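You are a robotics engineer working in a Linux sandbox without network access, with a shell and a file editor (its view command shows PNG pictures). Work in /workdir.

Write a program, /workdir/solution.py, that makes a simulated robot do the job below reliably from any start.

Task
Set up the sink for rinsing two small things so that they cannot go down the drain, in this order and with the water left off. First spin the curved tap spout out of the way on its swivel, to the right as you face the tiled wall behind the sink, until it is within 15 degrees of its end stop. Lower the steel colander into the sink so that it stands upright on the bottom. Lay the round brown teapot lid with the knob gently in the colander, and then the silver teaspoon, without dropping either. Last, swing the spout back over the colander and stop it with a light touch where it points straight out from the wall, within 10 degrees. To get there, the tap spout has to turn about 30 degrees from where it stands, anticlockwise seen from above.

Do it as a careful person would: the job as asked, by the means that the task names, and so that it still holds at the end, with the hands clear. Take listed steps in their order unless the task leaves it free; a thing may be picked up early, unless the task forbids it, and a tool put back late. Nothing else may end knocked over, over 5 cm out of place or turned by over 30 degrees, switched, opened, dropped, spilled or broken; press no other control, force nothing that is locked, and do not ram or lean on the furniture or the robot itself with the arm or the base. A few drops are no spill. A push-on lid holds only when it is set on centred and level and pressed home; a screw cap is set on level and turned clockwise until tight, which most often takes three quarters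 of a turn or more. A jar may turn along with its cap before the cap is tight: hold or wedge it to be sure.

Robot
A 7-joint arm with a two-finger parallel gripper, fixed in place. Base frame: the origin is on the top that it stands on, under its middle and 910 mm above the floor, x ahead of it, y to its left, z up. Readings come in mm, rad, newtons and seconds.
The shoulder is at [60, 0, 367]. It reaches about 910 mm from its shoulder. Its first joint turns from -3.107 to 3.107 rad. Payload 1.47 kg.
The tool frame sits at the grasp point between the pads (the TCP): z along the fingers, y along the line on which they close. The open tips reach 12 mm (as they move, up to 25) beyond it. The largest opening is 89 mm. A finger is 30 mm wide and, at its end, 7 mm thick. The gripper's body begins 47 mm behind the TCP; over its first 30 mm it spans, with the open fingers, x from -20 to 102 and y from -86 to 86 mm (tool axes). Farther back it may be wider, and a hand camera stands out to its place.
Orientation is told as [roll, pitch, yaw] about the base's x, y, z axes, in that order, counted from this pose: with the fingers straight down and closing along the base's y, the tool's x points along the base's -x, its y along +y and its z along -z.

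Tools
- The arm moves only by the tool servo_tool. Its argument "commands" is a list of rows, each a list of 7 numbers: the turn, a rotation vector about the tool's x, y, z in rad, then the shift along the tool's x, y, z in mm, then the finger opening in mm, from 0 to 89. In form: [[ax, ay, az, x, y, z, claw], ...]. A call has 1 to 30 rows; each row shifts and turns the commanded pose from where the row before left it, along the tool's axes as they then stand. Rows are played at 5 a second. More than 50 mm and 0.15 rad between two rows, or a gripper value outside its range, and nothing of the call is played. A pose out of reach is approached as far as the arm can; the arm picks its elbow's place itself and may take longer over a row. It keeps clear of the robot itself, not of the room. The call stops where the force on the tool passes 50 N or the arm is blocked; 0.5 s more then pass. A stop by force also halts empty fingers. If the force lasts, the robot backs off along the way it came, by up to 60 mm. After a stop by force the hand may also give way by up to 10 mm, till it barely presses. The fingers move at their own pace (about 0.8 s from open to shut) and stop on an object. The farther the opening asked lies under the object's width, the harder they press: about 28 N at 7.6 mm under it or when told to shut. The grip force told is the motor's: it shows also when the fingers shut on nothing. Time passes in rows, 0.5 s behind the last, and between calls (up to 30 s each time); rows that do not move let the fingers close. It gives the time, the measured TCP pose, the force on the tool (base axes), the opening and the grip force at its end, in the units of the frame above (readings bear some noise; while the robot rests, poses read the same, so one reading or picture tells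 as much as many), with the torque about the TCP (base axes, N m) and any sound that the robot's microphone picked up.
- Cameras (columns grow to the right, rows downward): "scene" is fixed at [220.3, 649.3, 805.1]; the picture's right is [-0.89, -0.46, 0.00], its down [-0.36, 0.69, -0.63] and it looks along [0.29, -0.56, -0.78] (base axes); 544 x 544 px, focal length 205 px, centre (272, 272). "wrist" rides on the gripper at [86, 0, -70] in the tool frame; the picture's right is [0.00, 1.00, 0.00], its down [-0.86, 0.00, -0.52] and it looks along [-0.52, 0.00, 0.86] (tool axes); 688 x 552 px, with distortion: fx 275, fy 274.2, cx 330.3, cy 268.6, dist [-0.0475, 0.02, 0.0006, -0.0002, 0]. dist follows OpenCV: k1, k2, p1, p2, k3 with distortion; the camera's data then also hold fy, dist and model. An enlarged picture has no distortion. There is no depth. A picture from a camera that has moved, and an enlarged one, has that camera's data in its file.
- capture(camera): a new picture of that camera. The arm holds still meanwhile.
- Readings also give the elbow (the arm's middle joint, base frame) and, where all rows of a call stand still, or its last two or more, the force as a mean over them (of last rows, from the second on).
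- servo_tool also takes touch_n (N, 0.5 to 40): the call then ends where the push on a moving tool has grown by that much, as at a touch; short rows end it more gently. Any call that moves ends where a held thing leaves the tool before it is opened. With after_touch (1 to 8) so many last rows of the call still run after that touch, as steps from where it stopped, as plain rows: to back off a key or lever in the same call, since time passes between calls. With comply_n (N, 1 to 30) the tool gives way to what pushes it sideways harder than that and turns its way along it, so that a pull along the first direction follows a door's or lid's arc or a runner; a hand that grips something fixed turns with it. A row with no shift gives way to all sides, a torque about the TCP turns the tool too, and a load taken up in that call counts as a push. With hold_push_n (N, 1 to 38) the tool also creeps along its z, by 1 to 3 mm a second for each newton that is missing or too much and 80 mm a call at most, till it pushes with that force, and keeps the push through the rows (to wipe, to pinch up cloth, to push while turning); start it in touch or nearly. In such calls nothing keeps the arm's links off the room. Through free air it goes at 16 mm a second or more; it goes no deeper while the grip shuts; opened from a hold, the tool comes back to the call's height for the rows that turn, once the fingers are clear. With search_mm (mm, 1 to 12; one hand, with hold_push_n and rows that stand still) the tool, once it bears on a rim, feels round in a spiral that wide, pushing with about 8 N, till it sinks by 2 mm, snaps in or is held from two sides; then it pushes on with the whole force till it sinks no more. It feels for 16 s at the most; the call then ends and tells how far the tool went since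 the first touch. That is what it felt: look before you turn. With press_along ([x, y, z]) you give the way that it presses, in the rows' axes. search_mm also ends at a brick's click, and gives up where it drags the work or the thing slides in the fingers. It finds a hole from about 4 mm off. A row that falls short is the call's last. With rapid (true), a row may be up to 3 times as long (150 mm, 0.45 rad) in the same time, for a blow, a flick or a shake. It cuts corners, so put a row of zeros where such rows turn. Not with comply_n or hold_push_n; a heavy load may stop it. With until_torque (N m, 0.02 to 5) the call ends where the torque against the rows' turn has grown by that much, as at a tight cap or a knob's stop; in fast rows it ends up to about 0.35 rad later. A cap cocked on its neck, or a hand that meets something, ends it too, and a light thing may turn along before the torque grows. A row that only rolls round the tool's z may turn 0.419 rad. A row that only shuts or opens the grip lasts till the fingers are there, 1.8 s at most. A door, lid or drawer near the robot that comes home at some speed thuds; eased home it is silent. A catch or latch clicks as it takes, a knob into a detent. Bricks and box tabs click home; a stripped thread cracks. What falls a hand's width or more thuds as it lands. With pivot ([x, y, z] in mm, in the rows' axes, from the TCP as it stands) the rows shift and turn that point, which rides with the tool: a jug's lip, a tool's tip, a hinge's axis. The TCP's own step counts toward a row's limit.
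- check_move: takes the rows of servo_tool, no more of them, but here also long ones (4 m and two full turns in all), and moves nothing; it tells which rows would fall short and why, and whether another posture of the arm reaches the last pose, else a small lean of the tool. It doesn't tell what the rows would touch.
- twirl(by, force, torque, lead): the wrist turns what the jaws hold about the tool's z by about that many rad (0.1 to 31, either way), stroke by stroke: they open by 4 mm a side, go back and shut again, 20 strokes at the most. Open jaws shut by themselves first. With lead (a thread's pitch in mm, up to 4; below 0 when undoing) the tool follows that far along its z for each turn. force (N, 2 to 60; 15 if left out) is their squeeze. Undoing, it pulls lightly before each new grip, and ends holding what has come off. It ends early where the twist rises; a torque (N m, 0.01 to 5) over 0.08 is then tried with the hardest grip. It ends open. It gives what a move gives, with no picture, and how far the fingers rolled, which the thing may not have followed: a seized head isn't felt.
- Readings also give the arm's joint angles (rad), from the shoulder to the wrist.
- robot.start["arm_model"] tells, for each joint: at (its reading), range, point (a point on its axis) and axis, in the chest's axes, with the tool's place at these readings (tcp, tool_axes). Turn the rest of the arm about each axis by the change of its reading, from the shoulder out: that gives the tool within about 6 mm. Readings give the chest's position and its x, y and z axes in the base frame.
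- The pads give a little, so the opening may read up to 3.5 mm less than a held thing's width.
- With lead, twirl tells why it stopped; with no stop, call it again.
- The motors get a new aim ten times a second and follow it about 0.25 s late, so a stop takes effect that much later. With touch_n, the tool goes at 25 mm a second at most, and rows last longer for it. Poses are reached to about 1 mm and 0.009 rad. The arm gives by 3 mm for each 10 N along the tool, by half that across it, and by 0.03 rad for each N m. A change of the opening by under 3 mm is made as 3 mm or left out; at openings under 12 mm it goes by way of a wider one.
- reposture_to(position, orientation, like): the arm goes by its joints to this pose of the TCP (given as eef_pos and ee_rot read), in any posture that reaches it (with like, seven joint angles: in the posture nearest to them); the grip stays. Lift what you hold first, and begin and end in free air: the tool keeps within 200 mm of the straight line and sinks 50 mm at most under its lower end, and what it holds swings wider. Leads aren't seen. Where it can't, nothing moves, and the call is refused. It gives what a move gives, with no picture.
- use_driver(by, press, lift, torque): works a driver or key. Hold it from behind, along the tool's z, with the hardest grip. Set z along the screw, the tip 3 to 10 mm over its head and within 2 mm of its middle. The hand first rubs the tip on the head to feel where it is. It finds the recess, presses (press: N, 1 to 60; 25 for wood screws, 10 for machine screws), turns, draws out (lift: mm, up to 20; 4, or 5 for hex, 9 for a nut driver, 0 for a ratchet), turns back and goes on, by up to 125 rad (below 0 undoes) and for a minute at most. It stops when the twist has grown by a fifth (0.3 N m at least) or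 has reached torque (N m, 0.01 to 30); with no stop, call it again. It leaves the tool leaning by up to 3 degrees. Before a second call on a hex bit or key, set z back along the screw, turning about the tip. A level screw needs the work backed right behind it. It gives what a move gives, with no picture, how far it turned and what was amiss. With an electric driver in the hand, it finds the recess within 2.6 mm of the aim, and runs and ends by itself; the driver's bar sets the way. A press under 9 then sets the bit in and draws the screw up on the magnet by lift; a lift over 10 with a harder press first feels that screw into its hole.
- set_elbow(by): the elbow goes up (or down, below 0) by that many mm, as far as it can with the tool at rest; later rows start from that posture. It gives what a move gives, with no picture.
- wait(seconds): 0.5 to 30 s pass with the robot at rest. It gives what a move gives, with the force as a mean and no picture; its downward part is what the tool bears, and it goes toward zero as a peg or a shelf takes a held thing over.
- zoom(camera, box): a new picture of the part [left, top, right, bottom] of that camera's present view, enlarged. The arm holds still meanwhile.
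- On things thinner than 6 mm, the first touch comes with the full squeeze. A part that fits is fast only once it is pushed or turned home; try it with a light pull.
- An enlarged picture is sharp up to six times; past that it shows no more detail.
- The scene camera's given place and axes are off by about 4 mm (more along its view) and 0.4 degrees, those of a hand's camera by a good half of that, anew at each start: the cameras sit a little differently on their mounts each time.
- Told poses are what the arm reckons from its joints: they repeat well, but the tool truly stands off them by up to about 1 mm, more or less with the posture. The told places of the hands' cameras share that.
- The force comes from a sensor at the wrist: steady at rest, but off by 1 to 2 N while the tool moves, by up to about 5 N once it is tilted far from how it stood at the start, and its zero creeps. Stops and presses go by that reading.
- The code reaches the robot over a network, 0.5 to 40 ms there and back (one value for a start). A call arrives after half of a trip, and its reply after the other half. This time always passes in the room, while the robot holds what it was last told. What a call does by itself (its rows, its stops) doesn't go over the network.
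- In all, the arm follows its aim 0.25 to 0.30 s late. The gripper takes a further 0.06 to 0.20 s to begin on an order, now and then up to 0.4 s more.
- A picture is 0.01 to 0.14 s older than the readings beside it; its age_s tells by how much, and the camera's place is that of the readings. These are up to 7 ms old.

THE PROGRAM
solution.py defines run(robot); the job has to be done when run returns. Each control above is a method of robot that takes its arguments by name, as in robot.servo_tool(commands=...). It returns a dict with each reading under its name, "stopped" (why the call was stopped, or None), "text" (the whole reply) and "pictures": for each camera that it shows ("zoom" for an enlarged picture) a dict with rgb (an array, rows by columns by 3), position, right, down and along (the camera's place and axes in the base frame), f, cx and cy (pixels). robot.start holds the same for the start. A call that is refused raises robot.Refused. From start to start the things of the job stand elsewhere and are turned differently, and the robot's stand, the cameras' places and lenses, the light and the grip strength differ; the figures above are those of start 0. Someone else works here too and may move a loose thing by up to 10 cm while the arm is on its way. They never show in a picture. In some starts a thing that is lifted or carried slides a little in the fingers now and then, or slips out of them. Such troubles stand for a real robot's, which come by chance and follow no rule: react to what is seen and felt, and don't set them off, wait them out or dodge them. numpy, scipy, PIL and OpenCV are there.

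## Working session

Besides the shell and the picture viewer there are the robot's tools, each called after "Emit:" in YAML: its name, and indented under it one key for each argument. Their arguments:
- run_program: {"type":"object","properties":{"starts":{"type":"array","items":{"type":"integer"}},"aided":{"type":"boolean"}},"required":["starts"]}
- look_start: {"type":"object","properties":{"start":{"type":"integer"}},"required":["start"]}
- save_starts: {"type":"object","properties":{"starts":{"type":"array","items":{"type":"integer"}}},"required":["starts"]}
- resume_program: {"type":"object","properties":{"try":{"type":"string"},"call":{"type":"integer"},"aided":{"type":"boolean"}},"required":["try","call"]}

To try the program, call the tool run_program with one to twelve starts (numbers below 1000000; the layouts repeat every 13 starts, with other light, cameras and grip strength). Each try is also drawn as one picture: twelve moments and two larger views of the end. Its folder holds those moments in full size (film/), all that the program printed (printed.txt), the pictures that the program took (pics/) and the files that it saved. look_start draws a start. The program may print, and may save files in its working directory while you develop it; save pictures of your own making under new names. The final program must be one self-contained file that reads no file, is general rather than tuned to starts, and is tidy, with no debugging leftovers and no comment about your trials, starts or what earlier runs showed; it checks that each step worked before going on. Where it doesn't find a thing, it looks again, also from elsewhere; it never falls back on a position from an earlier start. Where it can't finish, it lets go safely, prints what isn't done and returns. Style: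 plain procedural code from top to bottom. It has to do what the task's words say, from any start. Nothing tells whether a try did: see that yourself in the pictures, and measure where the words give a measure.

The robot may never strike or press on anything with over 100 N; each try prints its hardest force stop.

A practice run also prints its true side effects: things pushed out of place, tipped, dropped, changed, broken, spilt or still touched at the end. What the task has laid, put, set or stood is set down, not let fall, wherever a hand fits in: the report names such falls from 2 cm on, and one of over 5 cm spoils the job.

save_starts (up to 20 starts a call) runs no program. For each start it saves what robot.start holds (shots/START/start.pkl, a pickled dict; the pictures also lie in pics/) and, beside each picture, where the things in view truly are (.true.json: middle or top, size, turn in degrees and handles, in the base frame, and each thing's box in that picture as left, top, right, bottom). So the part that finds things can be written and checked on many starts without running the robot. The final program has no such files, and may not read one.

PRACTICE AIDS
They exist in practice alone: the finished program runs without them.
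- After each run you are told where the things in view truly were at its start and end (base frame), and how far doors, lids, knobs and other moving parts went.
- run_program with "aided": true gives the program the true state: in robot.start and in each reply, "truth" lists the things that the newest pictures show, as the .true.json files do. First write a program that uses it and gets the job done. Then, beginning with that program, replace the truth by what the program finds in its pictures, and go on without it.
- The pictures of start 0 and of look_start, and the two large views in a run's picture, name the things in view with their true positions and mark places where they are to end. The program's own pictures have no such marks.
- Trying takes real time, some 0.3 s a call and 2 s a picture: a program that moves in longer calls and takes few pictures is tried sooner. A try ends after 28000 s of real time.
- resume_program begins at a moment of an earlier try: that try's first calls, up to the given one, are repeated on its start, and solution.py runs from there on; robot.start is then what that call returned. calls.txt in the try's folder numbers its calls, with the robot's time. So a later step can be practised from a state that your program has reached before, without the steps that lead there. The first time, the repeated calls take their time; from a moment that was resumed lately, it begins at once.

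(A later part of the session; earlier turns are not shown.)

```bash
cd /workdir; ls; ls dev runs shots; cat dev/lib0.py; cat dev/cam.py; cat dev/p.sh; cat dev/mont.py
```

```text
dev
m.png
pics
runs
shots
solution.py
start0
tab.py
dev:
cam.py
kin.py
lib0.py
mont.py
ov.py
p.sh
plan.py

runs:
002_start1
003_start3
004_start3
005_start3
006_start3
007_start3
008_start3
009_start3
010_start3

shots:
0
1
10
11
12
13
14
15
16
17
18
19
2
3
4
5
6
7
8
9
import numpy as np, time
from scipy.spatial.transform import Rotation as Ro
R0=np.diag([-1.,1,-1])
S={}
def Rz(d): return Ro.from_euler('z',d,degrees=True).as_matrix()
def Rx(d): return Ro.from_euler('x',d,degrees=True).as_matrix()
def Ry(d): return Ro.from_euler('y',d,degrees=True).as_matrix()
def ori(yaw,pitch=0,roll=0): return Rz(yaw)@R0@Ry(pitch)@Rx(roll)
def note(r,tag=''):
    S['r']=r;S['p']=np.array(r['eef_pos']);S['R']=Ro.from_euler('xyz',r['ee_rot']).as_matrix()@R0
    print(tag,'t',r['time'],r['eef_pos'],r['ee_rot'],'q',r['joint angles'],'el',r['elbow'],'F',r['contact_force'],'T',r['wrist_torque'],'w',r['gripper_width'],r['gripper_force'],'STOP' if r['stopped'] else '',r['stopped'] or '',list(r.get('pictures',{})))
    return r
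def rows_to(p,R,claw,step=40,ang=.13,p0=None,Rs=None):
    p0=S['p'] if p0 is None else p0;Rs=S['R'] if Rs is None else Rs
    p=np.array(p,float);rv=Ro.from_matrix(Rs.T@R).as_rotvec()
    n=int(max(1,np.ceil(np.linalg.norm(p-p0)/step),np.ceil(np.linalg.norm(rv)/ang)))
    rows=[]
    for i in range(n):
        Ri=Rs@Ro.from_rotvec(rv*i/n).as_matrix()
        rows.append([*map(float,rv/n),*map(float,Ri.T@(p-p0)/n),float(claw)])
    return rows
def go(robot,p,R=None,claw=None,step=40,ang=.13,**k):
    if claw is not None:S['claw']=claw
    R=S['R'] if R is None else R
    rows=rows_to(p,R,S.get('claw',89),step,ang)
    while rows:
        r=note(robot.servo_tool(commands=rows[:30],**k),f'go {np.round(p,1)}');rows=rows[30:]
        if r['stopped']:break
    return r
def px(c,P):
    q=np.array([c['right'],c['down'],c['along']])@(np.array(P)-c['position'])
    return q[0]/q[2]*c['f']+c['cx'],q[1]/q[2]*c['f']+c['cy'],q[2]
def zoom_at(robot,cam,P,size):
    c=robot.capture(camera=cam)['pictures'][cam]
    u,v,d=px(c,P);h=size/2*c['f']/d;H,W=c['rgb'].shape[:2]
    b=[int(max(0,u-h)),int(max(0,v-h)),int(min(W,u+h)),int(min(H,v+h))]
    r=robot.zoom(camera=cam,box=b);z=r['pictures']['zoom'];print('zoom',b,z['rgb'].shape,z['f'])
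    return z
CAM=np.array([86.,0,-70])
def view(robot,campos,R,claw=89):
    return go(robot,np.array(campos,float)-R@CAM,R,claw)
def euler(R): return [float(v) for v in Ro.from_matrix(R@R0).as_euler('xyz')]
def chain(q):
    M=S['M'];CH=np.array([0,0,367.])
    R=np.eye(3);t=np.zeros(3);pts=[];axs=[]
    for i in range(7):
        p=R@np.array(M['point'][i])+t;a=R@np.array(M['axis'][i]);a/=np.linalg.norm(a)
        pts.append(p+CH);axs.append(a)
        Q=Ro.from_rotvec(a*(q[i]-M['at'][i])).as_matrix()
        R=Q@R;t=Q@(t-p)+p
    return np.array(pts),np.array(axs),R@np.array(M['tcp'])+t+CH,R@np.array(M['tool_axes']).T
def swivel(P):
    s,e,w=P[1],P[3],P[4];u=(w-s)/np.linalg.norm(w-s)
    left=np.cross([0,0,1],u);left/=np.linalg.norm(left);up=np.cross(u,left)
    return np.arctan2((e-s)@left,(e-s)@up)
def iks(p,R,q0,sw,n=200):
    q=np.array(q0,float);sw=np.radians(sw)
    for i in range(n):
        P,A,t,Rt=chain(q);s0=swivel(P)
        g=[(swivel(chain(q+1e-4*np.eye(7)[k])[0])-s0)/1e-4 if k<4 else 0 for k in range(7)]
        J=np.vstack([np.cross(A,t-P).T/300,A.T,g])
        e=np.r_[(p-t)/300,Ro.from_matrix(R@Rt.T).as_rotvec(),sw-s0]
        if np.abs(e).max()<1e-4:return q
        d=J.T@np.linalg.solve(J@J.T+1e-4*np.eye(len(e)),e);q+=d*min(1,.2/np.abs(d).max())
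def rep(robot,p,R,sw):
    q=iks(np.array(p,float),R,(.6,1.3,-1.5,2.2,1.3,1.3,-.2),sw)
    return note(robot.reposture_to(position=list(p),orientation=euler(R),like=[float(v) for v in q]),'rep')
def note(r,tag=''):
    if 'arm_model' in r and 'M' not in S:S['M']=r['arm_model']
    S['r']=r;S['p']=np.array(r['eef_pos']);S['R']=Ro.from_euler('xyz',r['ee_rot']).as_matrix()@R0
    sw=np.degrees(swivel(chain(r['joint angles'])[0])) if 'M' in S else 0
    print(tag,'t',r['time'],r['eef_pos'],r['ee_rot'],'sw %.0f'%sw,'q',np.round(r['joint angles'],2),'F',r['contact_force'],'T',r['wrist_torque'],'w',r['gripper_width'],r['gripper_force'],'STOP' if r['stopped'] else '',r['stopped'] or '')
    return r
def path(robot,poses,claw=None,step=40,ang=.13,**k):
    if claw is not None:S['claw']=claw
    rows=[];p0,Rs=S['p'],S['R']
    for p,R in poses:
        rows+=rows_to(p,R,S['claw'],step,ang,p0,Rs);p0,Rs=np.array(p,float),R
    while rows:
        r=note(robot.servo_tool(commands=rows[:30],**k),f'path {np.round(p,1)}');rows=rows[30:]
        if r['stopped']:break
    return r
def grip(robot,w,n=1):
    S['claw']=w;return note(robot.servo_tool(commands=[[0,0,0,0,0,0,w]]*n),'grip')
def tr(robot,cam='wrist'):
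    r=robot.capture(camera=cam)
    t=r.get('truth',[]);t=t.get('things',t) if isinstance(t,dict) else t
    if isinstance(t,dict):t=sum([v if isinstance(v,list) else [v] for v in t.values()],[])
    for o in t:
        if o['name'] in('tap spout','colander','teapot lid','teaspoon'):print('   TRUE',o['name'],o['centre'],o.get('now'),o.get('yaw'),o.get('tilt'),o.get('foot_top_z'),o.get('handles'))
S['M']={'at': [-1.26135, 0.93811, 1.63799, 1.97187, -0.95853, 1.38823, -2.46458], 'range': [[-3.05433, 3.05433], [-2.02458, 2.05949], [-3.05433, 3.05433], [-0.05236, 3.15905], [-3.05433, 3.05433], [-1.65806, 3.10669], [-3.05433, 3.05433]], 'point': [[60.0, 0.0, 0.0], [60.0, 0.0, 0.0], [132.0, -225.1, 173.3], [181.2, -207.1, 176.1], [490.2, -41.1, 157.9], [490.2, -41.1, 157.9], [549.6, 6.4, 61.0]], 'axis': [[0.0, 0.0, 1.0], [0.9525, 0.3046, 0.0], [0.2456, -0.7681, 0.5913], [-0.2436, 0.5415, 0.8046], [0.7679, 0.6145, -0.1811], [-0.6248, 0.7808, -0.0004], [0.0006, 0.0001, -1.0]], 'slides': [False, False, False, False, False, False, False], 'tcp': [549.6, 6.4, -88.8], 'tool_axes': [[-1.0, 0.0021, -0.0006], [0.0021, 1.0, 0.0001], [0.0006, 0.0001, -1.0]]}
import json,numpy as np,cv2
def load(p):
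    p=p.replace('.png','')
    c=json.load(open(p+'.json'))
    c={k:(np.array(v,float) if isinstance(v,list) else v) for k,v in c.items()}
    c['rgb']=cv2.imread(p+'.png')[:,:,::-1].copy()
    return c
def K(c): return np.array([[c['f'],0,c['cx']],[0,c.get('fy',c['f']),c['cy']],[0,0,1.]])
def Rm(c): return np.array([c['right'],c['down'],c['along']])
def proj(c,P):
    P=np.atleast_2d(np.array(P,float))
    q=(P-c['position'])@Rm(c).T
    x=q[:,0]/q[:,2];y=q[:,1]/q[:,2]
    if 'dist' in c:
        k1,k2,p1,p2,k3=c['dist'];r=x*x+y*y;s=1+k1*r+k2*r*r+k3*r**3
        x,y=x*s+2*p1*x*y+p2*(r+2*x*x),y*s+p1*(r+2*y*y)+2*p2*x*y
    return np.c_[x*c['f']+c['cx'],y*c.get('fy',c['f'])+c['cy']]
def ray(c,uv):
    uv=np.atleast_2d(np.array(uv,float))
    n=cv2.undistortPoints(uv[:,None],K(c),c.get('dist',np.zeros(5)))[:,0]
    d=np.c_[n,np.ones(len(n))]@Rm(c)
    return d/np.linalg.norm(d,axis=1)[:,None]
def hit(c,uv,ax,val):
    d=ray(c,uv);t=(val-c['position'][ax])/d[:,ax]
    return c['position']+d*t[:,None]
def tri(obs):
    A=np.zeros((3,3));b=np.zeros(3)
    for c,uv in obs:
        d=ray(c,uv)[0];M=np.eye(3)-np.outer(d,d);A+=M;b+=M@c['position']
    return np.linalg.solve(A,b)
def ortho(c,x0,x1,y0,y1,z,s=1.0):
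    xs=np.arange(x1,x0,-1/s);ys=np.arange(y0,y1,1/s)
    X,Y=np.meshgrid(xs,ys)
    uv=proj(c,np.c_[X.ravel(),Y.ravel(),np.full(X.size,z)]).astype(np.float32)
    return cv2.remap(c['rgb'],uv[:,0].reshape(X.shape),uv[:,1].reshape(X.shape),cv2.INTER_CUBIC)
def grid(im,x0,x1,y0,y1,s,step=50):
    im=np.ascontiguousarray(im[:,:,::-1])
    for x in range(int(np.ceil(x0/step)*step),int(x1),step):
        u=int(round((x1-x)*s));cv2.line(im,(u,0),(u,im.shape[0]),(0,255,255),1);cv2.putText(im,str(x),(u+2,12),0,.45,(0,0,255),1)
    for y in range(int(np.ceil(y0/step)*step),int(y1),step):
        v=int(round((y-y0)*s));cv2.line(im,(0,v),(im.shape[1],v),(0,255,255),1);cv2.putText(im,str(y),(2,v-2),0,.45,(0,0,255),1)
    return im
def plane_view(c,o,u,v,ur,vr,s=3,g=20):
    us=np.arange(ur[0],ur[1],1/s);vs=np.arange(vr[1],vr[0],-1/s);U,V=np.meshgrid(us,vs)
    X=np.array(o)+U.reshape(-1,1)*np.array(u)+V.reshape(-1,1)*np.array(v)
    uv=proj(c,X).astype(np.float32)
    im=cv2.remap(c['rgb'],uv[:,0].reshape(U.shape),uv[:,1].reshape(U.shape),cv2.INTER_CUBIC)[:,:,::-1].copy()
    if not g:return im
    for x in range(int(np.ceil(ur[0]/g))*g,ur[1],g):
        k=int((x-ur[0])*s);cv2.line(im,(k,0),(k,9999),(0,255,255),1);cv2.putText(im,str(x),(k+2,12),0,.4,(0,0,255))
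    for x in range(int(np.ceil(vr[0]/g))*g,vr[1],g):
        k=int((vr[1]-x)*s);cv2.line(im,(0,k),(9999,k),(0,255,255),1);cv2.putText(im,str(x),(2,k-2),0,.4,(0,0,255))
    return im
cat ${1:-$(ls -d /workdir/runs/* | tail -1)}/printed.txt | grep -v -e chest -e 'joints allow' -e '^$' -e ^zoom | sed 's/ q \[[^]]*\]//; s/the force on the tool.*//' | cut -c1-200
import sys,cv2,numpy as np
def mont(ims,cols,out,W=None):
    ims=[cv2.imread(i) if isinstance(i,str) else i for i in ims]
    if W: ims=[cv2.resize(i,(W,int(i.shape[0]*W/i.shape[1])),interpolation=cv2.INTER_AREA if i.shape[1]>W else cv2.INTER_CUBIC) for i in ims]
    h=max(i.shape[0] for i in ims);w=max(i.shape[1] for i in ims)
    rows=(len(ims)+cols-1)//cols
    M=np.zeros((rows*h,cols*w,3),np.uint8)
    for k,i in enumerate(ims):
        if i.ndim==2:i=cv2.cvtColor(i,cv2.COLOR_GRAY2BGR)
        M[k//cols*h:k//cols*h+i.shape[0],k%cols*w:k%cols*w+i.shape[1]]=i
    cv2.imwrite(out,M)
if __name__=='__main__':
    mont(sys.argv[2:],int(sys.argv[1]),'/workdir/m.png')
```

```bash
cd /workdir; cat dev/kin.py; cat dev/plan.py; cat solution.py | sed -n '/^def run/,$p'; cat shots/0/pics/*scene.true.json | head -150
```

```text
import numpy as np,pickle
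from scipy.spatial.transform import Rotation as Ro
d0=pickle.load(open('/workdir/shots/0/start.pkl','rb'))
M=d0['arm_model'];CH=np.array([0,0,367.])
def chain(q):
    R=np.eye(3);t=np.zeros(3);pts=[];axs=[];Ts=[]
    for i in range(7):
        p=R@np.array(M['point'][i])+t;a=R@np.array(M['axis'][i]);a/=np.linalg.norm(a)
        pts.append(p+CH);axs.append(a)
        Q=Ro.from_rotvec(a*(q[i]-M['at'][i])).as_matrix()
        R=Q@R;t=Q@(t-p)+p;Ts.append((R,t+CH))
    return np.array(pts),np.array(axs),R@np.array(M['tcp'])+t+CH,R@np.array(M['tool_axes']).T
if __name__=='__main__':
    np.set_printoptions(precision=2,suppress=True)
    for x in chain(np.zeros(7)):print(x)
    for i in range(20):
        d=pickle.load(open(f'/workdir/shots/{i}/start.pkl','rb'))
        p,a,t,R=chain(d['joint angles']);w=d['pictures']['wrist']
        Rt=Ro.from_euler('xyz',d['ee_rot']).as_matrix()@np.diag([-1,1,-1])
        print(i,t-d['eef_pos'],p[3]-d['elbow'],Rt.T@(w['position']-d['eef_pos']),Rt.T@w['along'],Rt.T@w['right'])
from kin import *
from lib0 import ori,Rz,Rx,Ry,R0
np.set_printoptions(precision=2,suppress=True,linewidth=160)
LIM=np.array(M['range'])
def balls(q):
    p,a,t,R=chain(q);o=[]
    def seg(A,B,r,n=4): o.extend([(*(A+(B-A)*s),r) for s in np.linspace(0,1,n)])
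    w=p[4];k=w-a[4]*342.5
    seg(p[1],p[3],75)
    seg(p[3],k+a[4]*60,62,3);seg(k+a[4]*60,w-a[4]*150,52,5)
    seg(w-a[4]*150,w-a[5]*60,46,6)
    seg(w-a[5]*60,w+a[5]*40,48,4)
    top=p[6]-a[6]*97
    seg(w+a[5]*30,top,52,3);seg(top,p[6]+a[6]*70,44,5)
    o.append((*(t+R@[86,0,-70]),25))
    return np.array(o)
def clear(q,dx=0):
    b=balls(q)
    cup=np.hypot(np.maximum(b[:,1]+328,0),np.maximum(450-b[:,2],0))-b[:,3]
    h=[np.sqrt((b[:,0]-x-dx)**2+np.maximum(b[:,1]+284,0)**2+np.maximum(470-b[:,2],0)**2)-b[:,3]-6 for x in (2,-75,807,885)]
    pole=np.hypot(b[:,0]+190,b[:,1]-76)-b[:,3]-35
    return round(cup.min()),round(np.min(h)),round(pole.min())
def ik(p,R,q0,j3=0.,n=200):
    q=np.array(q0,float)
    for i in range(n):
        P,A,t,Rt=chain(q)
        J=np.vstack([np.cross(A,t-P).T/300,A.T])
        e=np.r_[(p-t)/300,Ro.from_matrix(R@Rt.T).as_rotvec()]
        if j3 is not None: J=np.vstack([J,[0,0,1,0,0,0,0]]);e=np.r_[e,j3-q[2]]
        if np.abs(e).max()<1e-4:return q
        d=J.T@np.linalg.solve(J@J.T+1e-4*np.eye(len(e)),e);q+=d*min(1,.2/np.abs(d).max())
    return None
def show(tag,p,R,q0,j3=0.):
    q=ik(np.array(p,float),R,q0,j3)
    if q is None:print(tag,'none');return
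    print(tag,q,'el',chain(q)[0][3].round(),'w',chain(q)[0][4].round(),clear(q),'LIM' if ((q<LIM[:,0])|(q>LIM[:,1])).any() else '');return q
if __name__=='__main__':
    print(clear([-0.764, 0.541, 0.12, 1.943, -1.796, 0.831, 2.363]))
    for i in range(20):print(clear(pickle.load(open(f'/workdir/shots/{i}/start.pkl','rb'))['joint angles']),end='')
    print()
    q0=[-.9,.3,0,2,0,.8,.5]
    for lid in [(241,-480),(225,-430),(230,-380),(220,-520)]:
        for t in (0,10,20,30):
            show(f'lid{lid} {t}',[*lid,73],ori(105,t),q0)
        for j3 in (-.4,-.8,-1.2,.4,.8,1.2):show(f'lid{lid} j3={j3}',[*lid,73],ori(105,0),q0,j3)
    for a in (0,25,58):
        for yaw in (90,110,125):
          for t in (45,60,75):
            show(f'tap {a} yaw{yaw} t{t}',[482-105*np.sin(a/57.3),-596+105*np.cos(a/57.3),168],ori(yaw,t),[-.9,.3,0,2,0,-.5,0])
def swivel(P):
    s,e,w=P[1],P[3],P[4];u=(w-s)/np.linalg.norm(w-s)
    left=np.cross([0,0,1],u);left/=np.linalg.norm(left);up=np.cross(u,left)
    return np.arctan2((e-s)@left,(e-s)@up)
def iks(p,R,q0,sw,n=200):
    q=np.array(q0,float);sw=np.radians(sw)
    for i in range(n):
        P,A,t,Rt=chain(q);s0=swivel(P)
        g=[(swivel(chain(q+1e-4*np.eye(7)[k])[0])-s0)/1e-4 if k<4 else 0 for k in range(7)]
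        J=np.vstack([np.cross(A,t-P).T/300,A.T,g])
        e=np.r_[(p-t)/300,Ro.from_matrix(R@Rt.T).as_rotvec(),sw-s0]
        if np.abs(e).max()<1e-4:return q
        d=J.T@np.linalg.solve(J@J.T+1e-4*np.eye(len(e)),e);q+=d*min(1,.2/np.abs(d).max())
def sh(tag,p,R,sw,q0=(.3,1.2,-1.4,2.2,1.3,1,-.7)):
    q=iks(np.array(p,float),R,q0,sw)
    if q is None:print(tag,'none');return
    print(tag,sw,q,'el',chain(q)[0][3].round(),'w',chain(q)[0][4].round(),clear(q),'LIM' if ((q<LIM[:,0])|(q>LIM[:,1])).any() else '');return q
def jpath(a,b):
    a=np.array(a);b=np.array(b);Q=[a+(b-a)*s for s in np.linspace(0,1,25)]
    T=np.array([chain(q)[2] for q in Q])
    return np.min([clear(q) for q in Q],0),T.min(0).round(),T.max(0).round()
def run(robot):
    note(robot.start);S['claw']=40
    for k in range(4):note(robot.servo_tool(commands=[[0,.001,0,.2,0,0,40]]*4),'small')
    for k in range(2):note(robot.servo_tool(commands=[[0,0,0,0,0,0,40]]*4),'zero')
    note(robot.servo_tool(commands=[[0,-.016,0,-3.2,0,0,40]]),'back')
    R=ori(0)
    go(robot,[228,-378,110],R,claw=40);obj(robot,'teapot lid')
    go(robot,[228,-378,75]);go(robot,[228,-378,40],touch_n=2,step=3);obj(robot,'teapot lid')
    go(robot,S['p']+[0,0,3]);grip(robot,0);obj(robot,'teapot lid')
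    go(robot,S['p']+[0,0,25],step=10);note(robot.wait(seconds=.5));obj(robot,'teapot lid')
    go(robot,[473,-390,80],ori(-20),step=25);go(robot,[487,-410,-35]);obj(robot,'teapot lid')
    go(robot,[487,-410,-80],touch_n=2,step=3);obj(robot,'teapot lid','colander')
    grip(robot,34);obj(robot,'teapot lid','colander')
    go(robot,[487,-410,80]);obj(robot,'teapot lid','colander')
    R=ori(71);x=R[:,0];p=np.array([249,-231,0])-8*x
    go(robot,p+[0,0,80],R,claw=22);obj(robot,'teaspoon')
    go(robot,p+[0,0,40]);go(robot,p+[0,0,15],touch_n=2,step=3);obj(robot,'teaspoon')
    go(robot,S['p']+[0,0,2]);grip(robot,0);obj(robot,'teaspoon')
    go(robot,S['p']+[0,0,25],step=10);note(robot.wait(seconds=.5));obj(robot,'teaspoon')
    R=ori(70,20);x=ori(70)[:,0];y=ori(70)[:,1]
    p=np.array([473,-404,0])+42*y+24*x
    go(robot,[400,-330,70],step=25);go(robot,p+[0,0,60],R,step=25);go(robot,p+[0,0,-40]);obj(robot,'teaspoon')
    go(robot,p+[0,0,-100],touch_n=2,step=3);obj(robot,'teaspoon','teapot lid','colander')
    grip(robot,16);obj(robot,'teaspoon','teapot lid','colander')
    go(robot,S['p']+[0,0,100],step=15);obj(robot,'teaspoon','teapot lid','colander')
    view(robot,[473,-404,220],ori(100,25));obj(robot,'teaspoon','teapot lid','colander')
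{"time_s": 0.0, "things": [{"name": "tap spout", "centre": [464.0, -558.0, 161.0], "handles": [[458.0, -545.0, 203.0]], "moves": "turns", "axis": [0.0, 0.0, 1.0], "pivot": [482.0, -596.0, 55.0], "now": 25.0, "shut_open": [8.0, 60.0], "box": [323, 180, 332, 201]}, {"name": "colander", "centre": [20.0, -360.0, 63.0], "size": [300.0, 236.0, 125.0], "yaw": -180.0, "tilt": 0, "foot_top_z": [0.0, 125.0], "handles": [[-127.0, -360.0, 121.0], [167.0, -360.0, 121.0]], "box": [369, 220, 433, 255]}, {"name": "sink", "top": [473.0, -405.0, -138.0], "size": [240.0, 220.0], "yaw": -180.0}, {"name": "teapot lid", "centre": [225.0, -430.0, 20.0], "size": [86.0, 86.0, 40.0], "yaw": -180.0, "tilt": 0, "foot_top_z": [0.0, 40.0], "handles": [[225.0, -430.0, 36.0]], "box": [348, 227, 363, 237]}, {"name": "teaspoon", "centre": [223.0, -259.0, 7.0], "size": [140.0, 29.0, 14.0], "yaw": -99.0, "tilt": 0, "foot_top_z": [0.0, 14.0], "handles": [[226.0, -240.0, 7.0]], "box": [342, 243, 354, 259]}]}
```

View /workdir/start0/pics/000_scene.png

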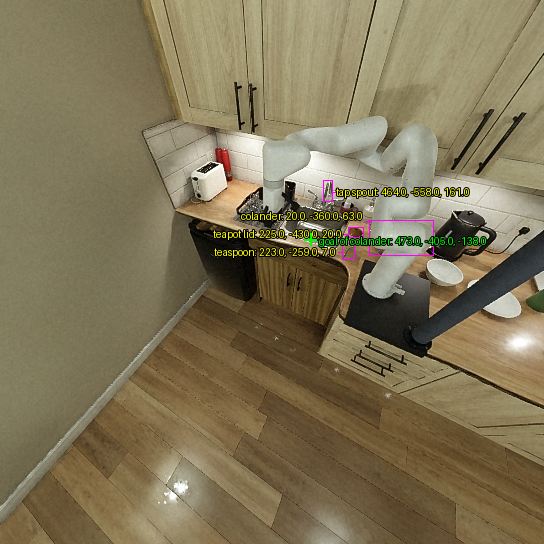

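```bash
cd /workdir; ls runs/*/pics | head -120; cat tab.py; python3 tab.py | head -60
```

```text
runs/002_start1/pics:
000_scene.json
000_scene.png
000_wrist.json
000_wrist.png

runs/003_start3/pics:
000_scene.json
000_scene.png
000_wrist.json
000_wrist.png
001_scene.json
001_scene.png
002_zoom.json
002_zoom.png
004_scene.json
004_scene.png
005_zoom.json
005_zoom.png
007_scene.json
007_scene.png
008_zoom.json
008_zoom.png
009_wrist.json
009_wrist.png
010_zoom.json
010_zoom.png
015_wrist.json
015_wrist.png
016_zoom.json
016_zoom.png
017_wrist.json
017_wrist.png
018_zoom.json
018_zoom.png
020_wrist.json
020_wrist.png
021_zoom.json
021_zoom.png
024_wrist.json
024_wrist.png
025_zoom.json
025_zoom.png
027_wrist.json
027_wrist.png
028_zoom.json
028_zoom.png

runs/004_start3/pics:
000_scene.json
000_scene.png
000_wrist.json
000_wrist.png
005_scene.json
005_scene.png
006_zoom.json
006_zoom.png
007_wrist.json
007_wrist.png
008_zoom.json
008_zoom.png
010_wrist.json
010_wrist.png
011_zoom.json
011_zoom.png
013_wrist.json
013_wrist.png
014_zoom.json
014_zoom.png
017_wrist.json
017_wrist.png
018_zoom.json
018_zoom.png
021_wrist.json
021_wrist.png
022_zoom.json
022_zoom.png
023_wrist.json
023_wrist.png
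024_zoom.json
024_zoom.png
025_scene.json
025_scene.png
026_zoom.json
026_zoom.png
028_wrist.json
028_wrist.png
029_zoom.json
029_zoom.png
031_wrist.json
031_wrist.png
032_zoom.json
032_zoom.png

runs/005_start3/pics:
000_scene.json
000_scene.png
000_wrist.json
000_wrist.png

runs/006_start3/pics:
000_scene.json
000_scene.png
000_wrist.json
000_wrist.png

runs/007_start3/pics:
000_scene.json
000_scene.png
000_wrist.json
000_wrist.png
006_wrist.json
006_wrist.png
009_wrist.json
009_wrist.png
011_wrist.json
011_wrist.png
013_wrist.json
013_wrist.png
015_wrist.json
import json,pickle,sys
for i in range(20):
    t=json.load(open(f'shots/{i}/pics/000_scene.true.json'))['things']
    d=pickle.load(open(f'shots/{i}/start.pkl','rb'))
    s=f"{i:2d} eef{d['eef_pos']} cam{d['pictures']['scene']['position']} f{d['pictures']['scene']['f']} {d['pictures']['scene']['rgb'].shape} wf {d['pictures']['wrist']['f']} {d['pictures']['wrist']['rgb'].shape}\n    "
    for o in t:
        if o['name']=='tap spout': s+=f"tap{o['pivot']} {o['now']} {o['shut_open']} h{o['handles']}"
        elif o['name']=='sink': s+=f" sink{o['top']} {o.get('yaw')}"
        else: s+=f" {o['name'][:17]}{o['centre'][:2]} {o.get('yaw')}"
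    print(s)
 0 eef[549.7, 6.5, 278.2] cam[220.3 649.3 805.1] f205.0 (544, 544, 3) wf 275.0 (552, 688, 3)
    tap[482.0, -596.0, 55.0] 25.0 [8.0, 60.0] h[[458.0, -545.0, 203.0]] colander[20.0, -360.0] -180.0 sink[473.0, -405.0, -138.0] -180.0 teapot lid[225.0, -430.0] -180.0 teaspoon[223.0, -259.0] -99.0
 1 eef[664.9, 26.1, 277.8] cam[400.1 649.  645.3] f256.7 (544, 544, 3) wf 275.0 (552, 688, 3)
    tap[482.0, -596.0, 55.0] 25.0 [8.0, 60.0] h[[458.0, -545.0, 203.0]] colander[20.0, -360.0] -180.0 sink[473.0, -405.0, -138.0] -180.0 teapot lid[230.0, -384.0] -88.0 teaspoon[309.0, -202.0] 5.0
 2 eef[459.9, -218.8, 439.9] cam[399.8 648.8 805.7] f241.9 (544, 544, 3) wf 275.0 (552, 688, 3)
    tap[482.0, -596.0, 55.0] 25.0 [8.0, 60.0] h[[458.0, -545.0, 203.0]] colander[20.0, -360.0] 180.0 sink[473.0, -405.0, -138.0] 180.0 teapot lid[231.0, -455.0] -1.0 teaspoon[220.0, -230.0] -90.0 right food cupboa[626.0, -337.0] None left crockery cup[184.0, -337.0] None
 3 eef[198.0, -252.0, 312.6] cam[399.9 498.9 805.5] f246.3 (544, 544, 3) wf 275.0 (552, 688, 3)
    tap[482.0, -596.0, 55.0] 25.0 [8.0, 60.0] h[[458.0, -545.0, 203.0]] colander[20.0, -360.0] -180.0 sink[473.0, -405.0, -138.0] -180.0 teapot lid[228.0, -378.0] -1.0 teaspoon[249.0, -231.0] -109.0 soap pump[192.0, -571.0] None dish brush[-10.0, -185.0] -174.0 dish soap[95.0, -575.0] -172.0 spray cap[331.0, -594.0] 180.0 soap dispenser[192.0, -588.0] -180.0
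 4 eef[205.4, -246.4, 312.4] cam[399.8 499.1 805.2] f236.3 (544, 544, 3) wf 275.0 (552, 688, 3)
    tap[482.0, -596.0, 55.0] 25.0 [8.0, 60.0] h[[458.0, -545.0, 203.0]] colander[20.0, -360.0] -180.0 sink[473.0, -405.0, -138.0] -180.0 teapot lid[237.0, -381.0] -4.0 teaspoon[220.0, -230.0] -90.0 soap pump[192.0, -571.0] None dish brush[-10.0, -185.0] -174.0 dish soap[95.0, -575.0] -172.0 spray cap[331.0, -594.0] 180.0 soap dispenser[192.0, -588.0] -180.0
 5 eef[287.6, -253.7, 333.6] cam[399.6 499.2 805.2] f255.6 (544, 544, 3) wf 275.0 (552, 688, 3)
    tap[482.0, -596.0, 55.0] 25.0 [8.0, 60.0] h[[458.0, -545.0, 203.0]] colander[20.0, -360.0] -180.0 sink[473.0, -405.0, -138.0] -180.0 teapot lid[225.0, -430.0] -180.0 teaspoon[245.0, -289.0] -70.0 soap pump[192.0, -571.0] None spray cap[331.0, -594.0] 180.0 left crockery cup[184.0, -337.0] None small pump spray[331.0, -594.0] 180.0 soap dispenser[192.0, -588.0] -180.0 dish soap[95.0, -575.0] -172.0
 6 eef[298.6, -228.1, 376.5] cam[399.8 498.9 805.5] f269.8 (544, 544, 3) wf 275.0 (552, 688, 3)
    tap[532.0, -596.0, 55.0] 25.0 [8.0, 60.0] h[[508.0, -545.0, 203.0]] colander[70.0, -360.0] 180.0 sink[523.0, -405.0, -138.0] 180.0 teapot lid[291.0, -390.0] 174.0 teaspoon[278.0, -239.0] 80.0 left crockery cup[234.0, -337.0] None soap pump[242.0, -571.0] None
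 7 eef[452.6, -99.1, 358.9] cam[219.7 648.9 645.6] f222.7 (544, 544, 3) wf 275.0 (552, 688, 3)
    tap[482.0, -596.0, 55.0] 25.0 [8.0, 60.0] h[[458.0, -545.0, 203.0]] colander[20.0, -360.0] 180.0 sink[473.0, -405.0, -138.0] 180.0 teapot lid[225.0, -430.0] 180.0 teaspoon[229.0, -232.0] 83.0
 8 eef[664.9, 11.5, 277.9] cam[399.9 498.8 645.7] f246.3 (544, 544, 3) wf 275.0 (552, 688, 3)
    tap[482.0, -596.0, 55.0] 25.0 [8.0, 60.0] h[[458.0, -545.0, 203.0]] colander[20.0, -360.0] -180.0 sink[473.0, -405.0, -138.0] -180.0 teapot lid[225.0, -430.0] -180.0 teaspoon[238.0, -251.0] -60.0
 9 eef[664.3, 29.7, 277.7] cam[400.  498.9 645.6] f254.5 (544, 544, 3) wf 275.0 (552, 688, 3)
    tap[482.0, -596.0, 55.0] 25.0 [8.0, 60.0] h[[458.0, -545.0, 203.0]] colander[20.0, -360.0] -180.0 sink[473.0, -405.0, -138.0] -180.0 teapot lid[243.0, -452.0] -173.0 teaspoon[385.0, -209.0] 9.0
10 eef[212.2, -240.1, 312.7] cam[399.6 499.1 645.3] f220.4 (544, 544, 3) wf 275.0 (552, 688, 3)
    tap[482.0, -596.0, 55.0] 25.0 [8.0, 60.0] h[[458.0, -545.0, 203.0]] colander[20.0, -360.0] -180.0 sink[473.0, -405.0, -138.0] -180.0 teapot lid[238.0, -443.0] -106.0 teaspoon[319.0, -184.0] 0.0 soap pump[192.0, -571.0] None dish brush[-10.0, -185.0] -174.0 dish soap[95.0, -575.0] -172.0 spray cap[331.0, -594.0] 180.0 soap dispenser[192.0, -588.0] -180.0
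11 eef[665.0, 9.5, 277.8] cam[400.  648.9 645.7] f271.4 (544, 544, 3) wf 275.0 (552, 688, 3)
    tap[482.0, -596.0, 55.0] 25.0 [8.0, 60.0] h[[458.0, -545.0, 203.0]] colander[20.0, -360.0] -180.0 sink[473.0, -405.0, -138.0] -180.0 teapot lid[241.0, -480.0] 101.0 teaspoon[230.0, -244.0] -80.0
12 eef[188.4, -259.2, 369.1] cam[399.7 499.3 805.1] f251.6 (544, 544, 3) wf 275.0 (552, 688, 3)
    tap[482.0, -596.0, 55.0] 25.0 [8.0, 60.0] h[[458.0, -545.0, 203.0]] colander[20.0, -360.0] -180.0 sink[473.0, -405.0, -138.0] -180.0 teapot lid[242.0, -471.0] -167.0 teaspoon[238.0, -252.0] 117.0 soap pump[192.0, -571.0] None left crockery cup[184.0, -337.0] None dish brush[-10.0, -185.0] -174.0 dish soap[95.0, -575.0] -172.0
13 eef[441.2, -141.4, 363.3] cam[220.  648.9 645.4] f280.7 (544, 544, 3) wf 275.0 (552, 688, 3)
    tap[482.0, -596.0, 55.0] 25.0 [8.0, 60.0] h[[458.0, -545.0, 203.0]] colander[20.0, -360.0] 180.0 sink[473.0, -405.0, -138.0] 180.0 teapot lid[225.0, -430.0] 180.0 teaspoon[223.0, -259.0] -99.0
14 eef[308.2, -196.5, 343.0] cam[399.9 499.2 805.1] f222.3 (544, 544, 3) wf 275.0 (552, 688, 3)
    tap[482.0, -596.0, 55.0] 25.0 [8.0, 60.0] h[[458.0, -545.0, 203.0]] colander[20.0, -360.0] 180.0 sink[473.0, -405.0, -138.0] 180.0 teapot lid[230.0, -384.0] -88.0 teaspoon[309.0, -202.0] 4.0 soap pump[192.0, -571.0] None
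15 eef[321.6, -222.9, 394.6] cam[400.1 649.  645.4] f228.3 (544, 544, 3) wf 275.0 (552, 688, 3)
    tap[482.0, -596.0, 55.0] 25.0 [8.0, 60.0] h[[458.0, -545.0, 203.0]] colander[20.0, -360.0] 180.0 sink[473.0, -405.0, -138.0] 180.0 teapot lid[231.0, -455.0] -1.0 teaspoon[220.0, -230.0] -90.0 left crockery cup[184.0, -337.0] None soap pump[192.0, -571.0] None
16 eef[231.7, -221.2, 388.7] cam[400.  498.9 805.6] f229.6 (544, 544, 3) wf 275.0 (552, 688, 3)
    tap[482.0, -596.0, 55.0] 25.0 [8.0, 60.0] h[[458.0, -545.0, 203.0]] colander[20.0, -360.0] -180.0 sink[473.0, -405.0, -138.0] -180.0 teapot lid[228.0, -378.0] -1.0 teaspoon[249.0, -231.0] -109.0 left crockery cup[184.0, -337.0] None soap pump[192.0, -571.0] None
17 eef[549.5, 10.7, 277.6] cam[219.8 649.2 805.2] f213.5 (544, 544, 3) wf 275.0 (552, 688, 3)
    tap[482.0, -596.0, 55.0] 25.0 [8.0, 60.0] h[[458.0, -545.0, 203.0]] colander[20.0, -360.0] -180.0 sink[473.0, -405.0, -138.0] -180.0 teapot lid[237.0, -381.0] -4.0 teaspoon[220.0, -230.0] -90.0
18 eef[549.7, 7.3, 278.3] cam[399.9 649.  645.3] f249.6 (544, 544, 3) wf 275.0 (552, 688, 3)
    tap[482.0, -596.0, 55.0] 25.0 [8.0, 60.0] h[[458.0, -545.0, 203.0]] colander[20.0, -360.0] -180.0 sink[473.0, -405.0, -138.0] -180.0 teapot lid[225.0, -430.0] -180.0 teaspoon[245.0, -289.0] -70.0
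19 eef[452.4, -100.2, 353.3] cam[220.1 648.9 645.5] f273.1 (544, 544, 3) wf 275.0 (552, 688, 3)
    tap[532.0, -596.0, 55.0] 25.0 [8.0, 60.0] h[[508.0, -545.0, 203.0]] colander[70.0, -360.0] 180.0 sink[523.0, -405.0, -138.0] 180.0 teapot lid[291.0, -390.0] 174.0 teaspoon[278.0, -239.0] 80.0
```

```bash
cd /workdir; ls runs/007_start3/pics/*wrist.png runs/008*/pics/*wrist.png runs/009*/pics/*wrist.png runs/010*/pics/*wrist.png | tr '\n' ' '; python3 dev/mont.py 3 runs/003_start3/pics/{009,015,017,020,024,027}_wrist.png runs/004_start3/pics/{007,010,013}_wrist.png; cat runs/003_start3/pics/009_wrist.json
```

```text
runs/007_start3/pics/000_wrist.png runs/007_start3/pics/006_wrist.png runs/007_start3/pics/009_wrist.png runs/007_start3/pics/011_wrist.png runs/007_start3/pics/013_wrist.png runs/007_start3/pics/015_wrist.png runs/007_start3/pics/017_wrist.png runs/007_start3/pics/019_wrist.png runs/007_start3/pics/022_wrist.png runs/007_start3/pics/024_wrist.png runs/007_start3/pics/026_wrist.png runs/007_start3/pics/028_wrist.png runs/007_start3/pics/031_wrist.png runs/007_start3/pics/033_wrist.png runs/007_start3/pics/036_wrist.png runs/007_start3/pics/038_wrist.png runs/008_start3/pics/047_wrist.png runs/008_start3/pics/050_wrist.png runs/008_start3/pics/053_wrist.png runs/008_start3/pics/057_wrist.png runs/008_start3/pics/059_wrist.png runs/008_start3/pics/065_wrist.png runs/008_start3/pics/068_wrist.png runs/008_start3/pics/071_wrist.png runs/008_start3/pics/075_wrist.png runs/008_start3/pics/077_wrist.png runs/008_start3/pics/084_wrist.png runs/008_start3/pics/087_wrist.png runs/008_start3/pics/089_wrist.png runs/008_start3/pics/093_wrist.png runs/008_start3/pics/095_wrist.png runs/009_start3/pics/047_wrist.png runs/009_start3/pics/050_wrist.png runs/009_start3/pics/054_wrist.png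 runs/009_start3/pics/056_wrist.png runs/009_start3/pics/058_wrist.png runs/009_start3/pics/061_wrist.png runs/009_start3/pics/064_wrist.png runs/009_start3/pics/068_wrist.png runs/009_start3/pics/071_wrist.png runs/009_start3/pics/073_wrist.png runs/009_start3/pics/076_wrist.png runs/009_start3/pics/078_wrist.png runs/009_start3/pics/080_wrist.png runs/009_start3/pics/084_wrist.png runs/010_start3/pics/079_wrist.png runs/010_start3/pics/090_wrist.png runs/010_start3/pics/093_wrist.png runs/010_start3/pics/097_wrist.png runs/010_start3/pics/100_wrist.png runs/010_start3/pics/104_wrist.png runs/010_start3/pics/106_wrist.png runs/010_start3/pics/108_wrist.png runs/010_start3/pics/111_wrist.png runs/010_start3/pics/113_wrist.png runs/010_start3/pics/117_wrist.png runs/010_start3/pics/120_wrist.png runs/010_start3/pics/123_wrist.png runs/010_start3/pics/128_wrist.png runs/010_start3/pics/130_wrist.png runs/010_start3/pics/133_wrist.png runs/010_start3/pics/135_wrist.png runs/010_start3/pics/137_wrist.png {"position": [314.9, -200.9, 370.8], "right": [0.0034, 1.0, 0.0023], "down": [0.854, -0.004, 0.5203], "along": [0.5203, 0.0002, -0.854], "f": 275.0, "cx": 330.3, "cy": 268.6, "fy": 274.2, "dist": [-0.0475, 0.02, 0.0006, -0.0002, 0], "model": "radial", "age_s": 0.03}
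```

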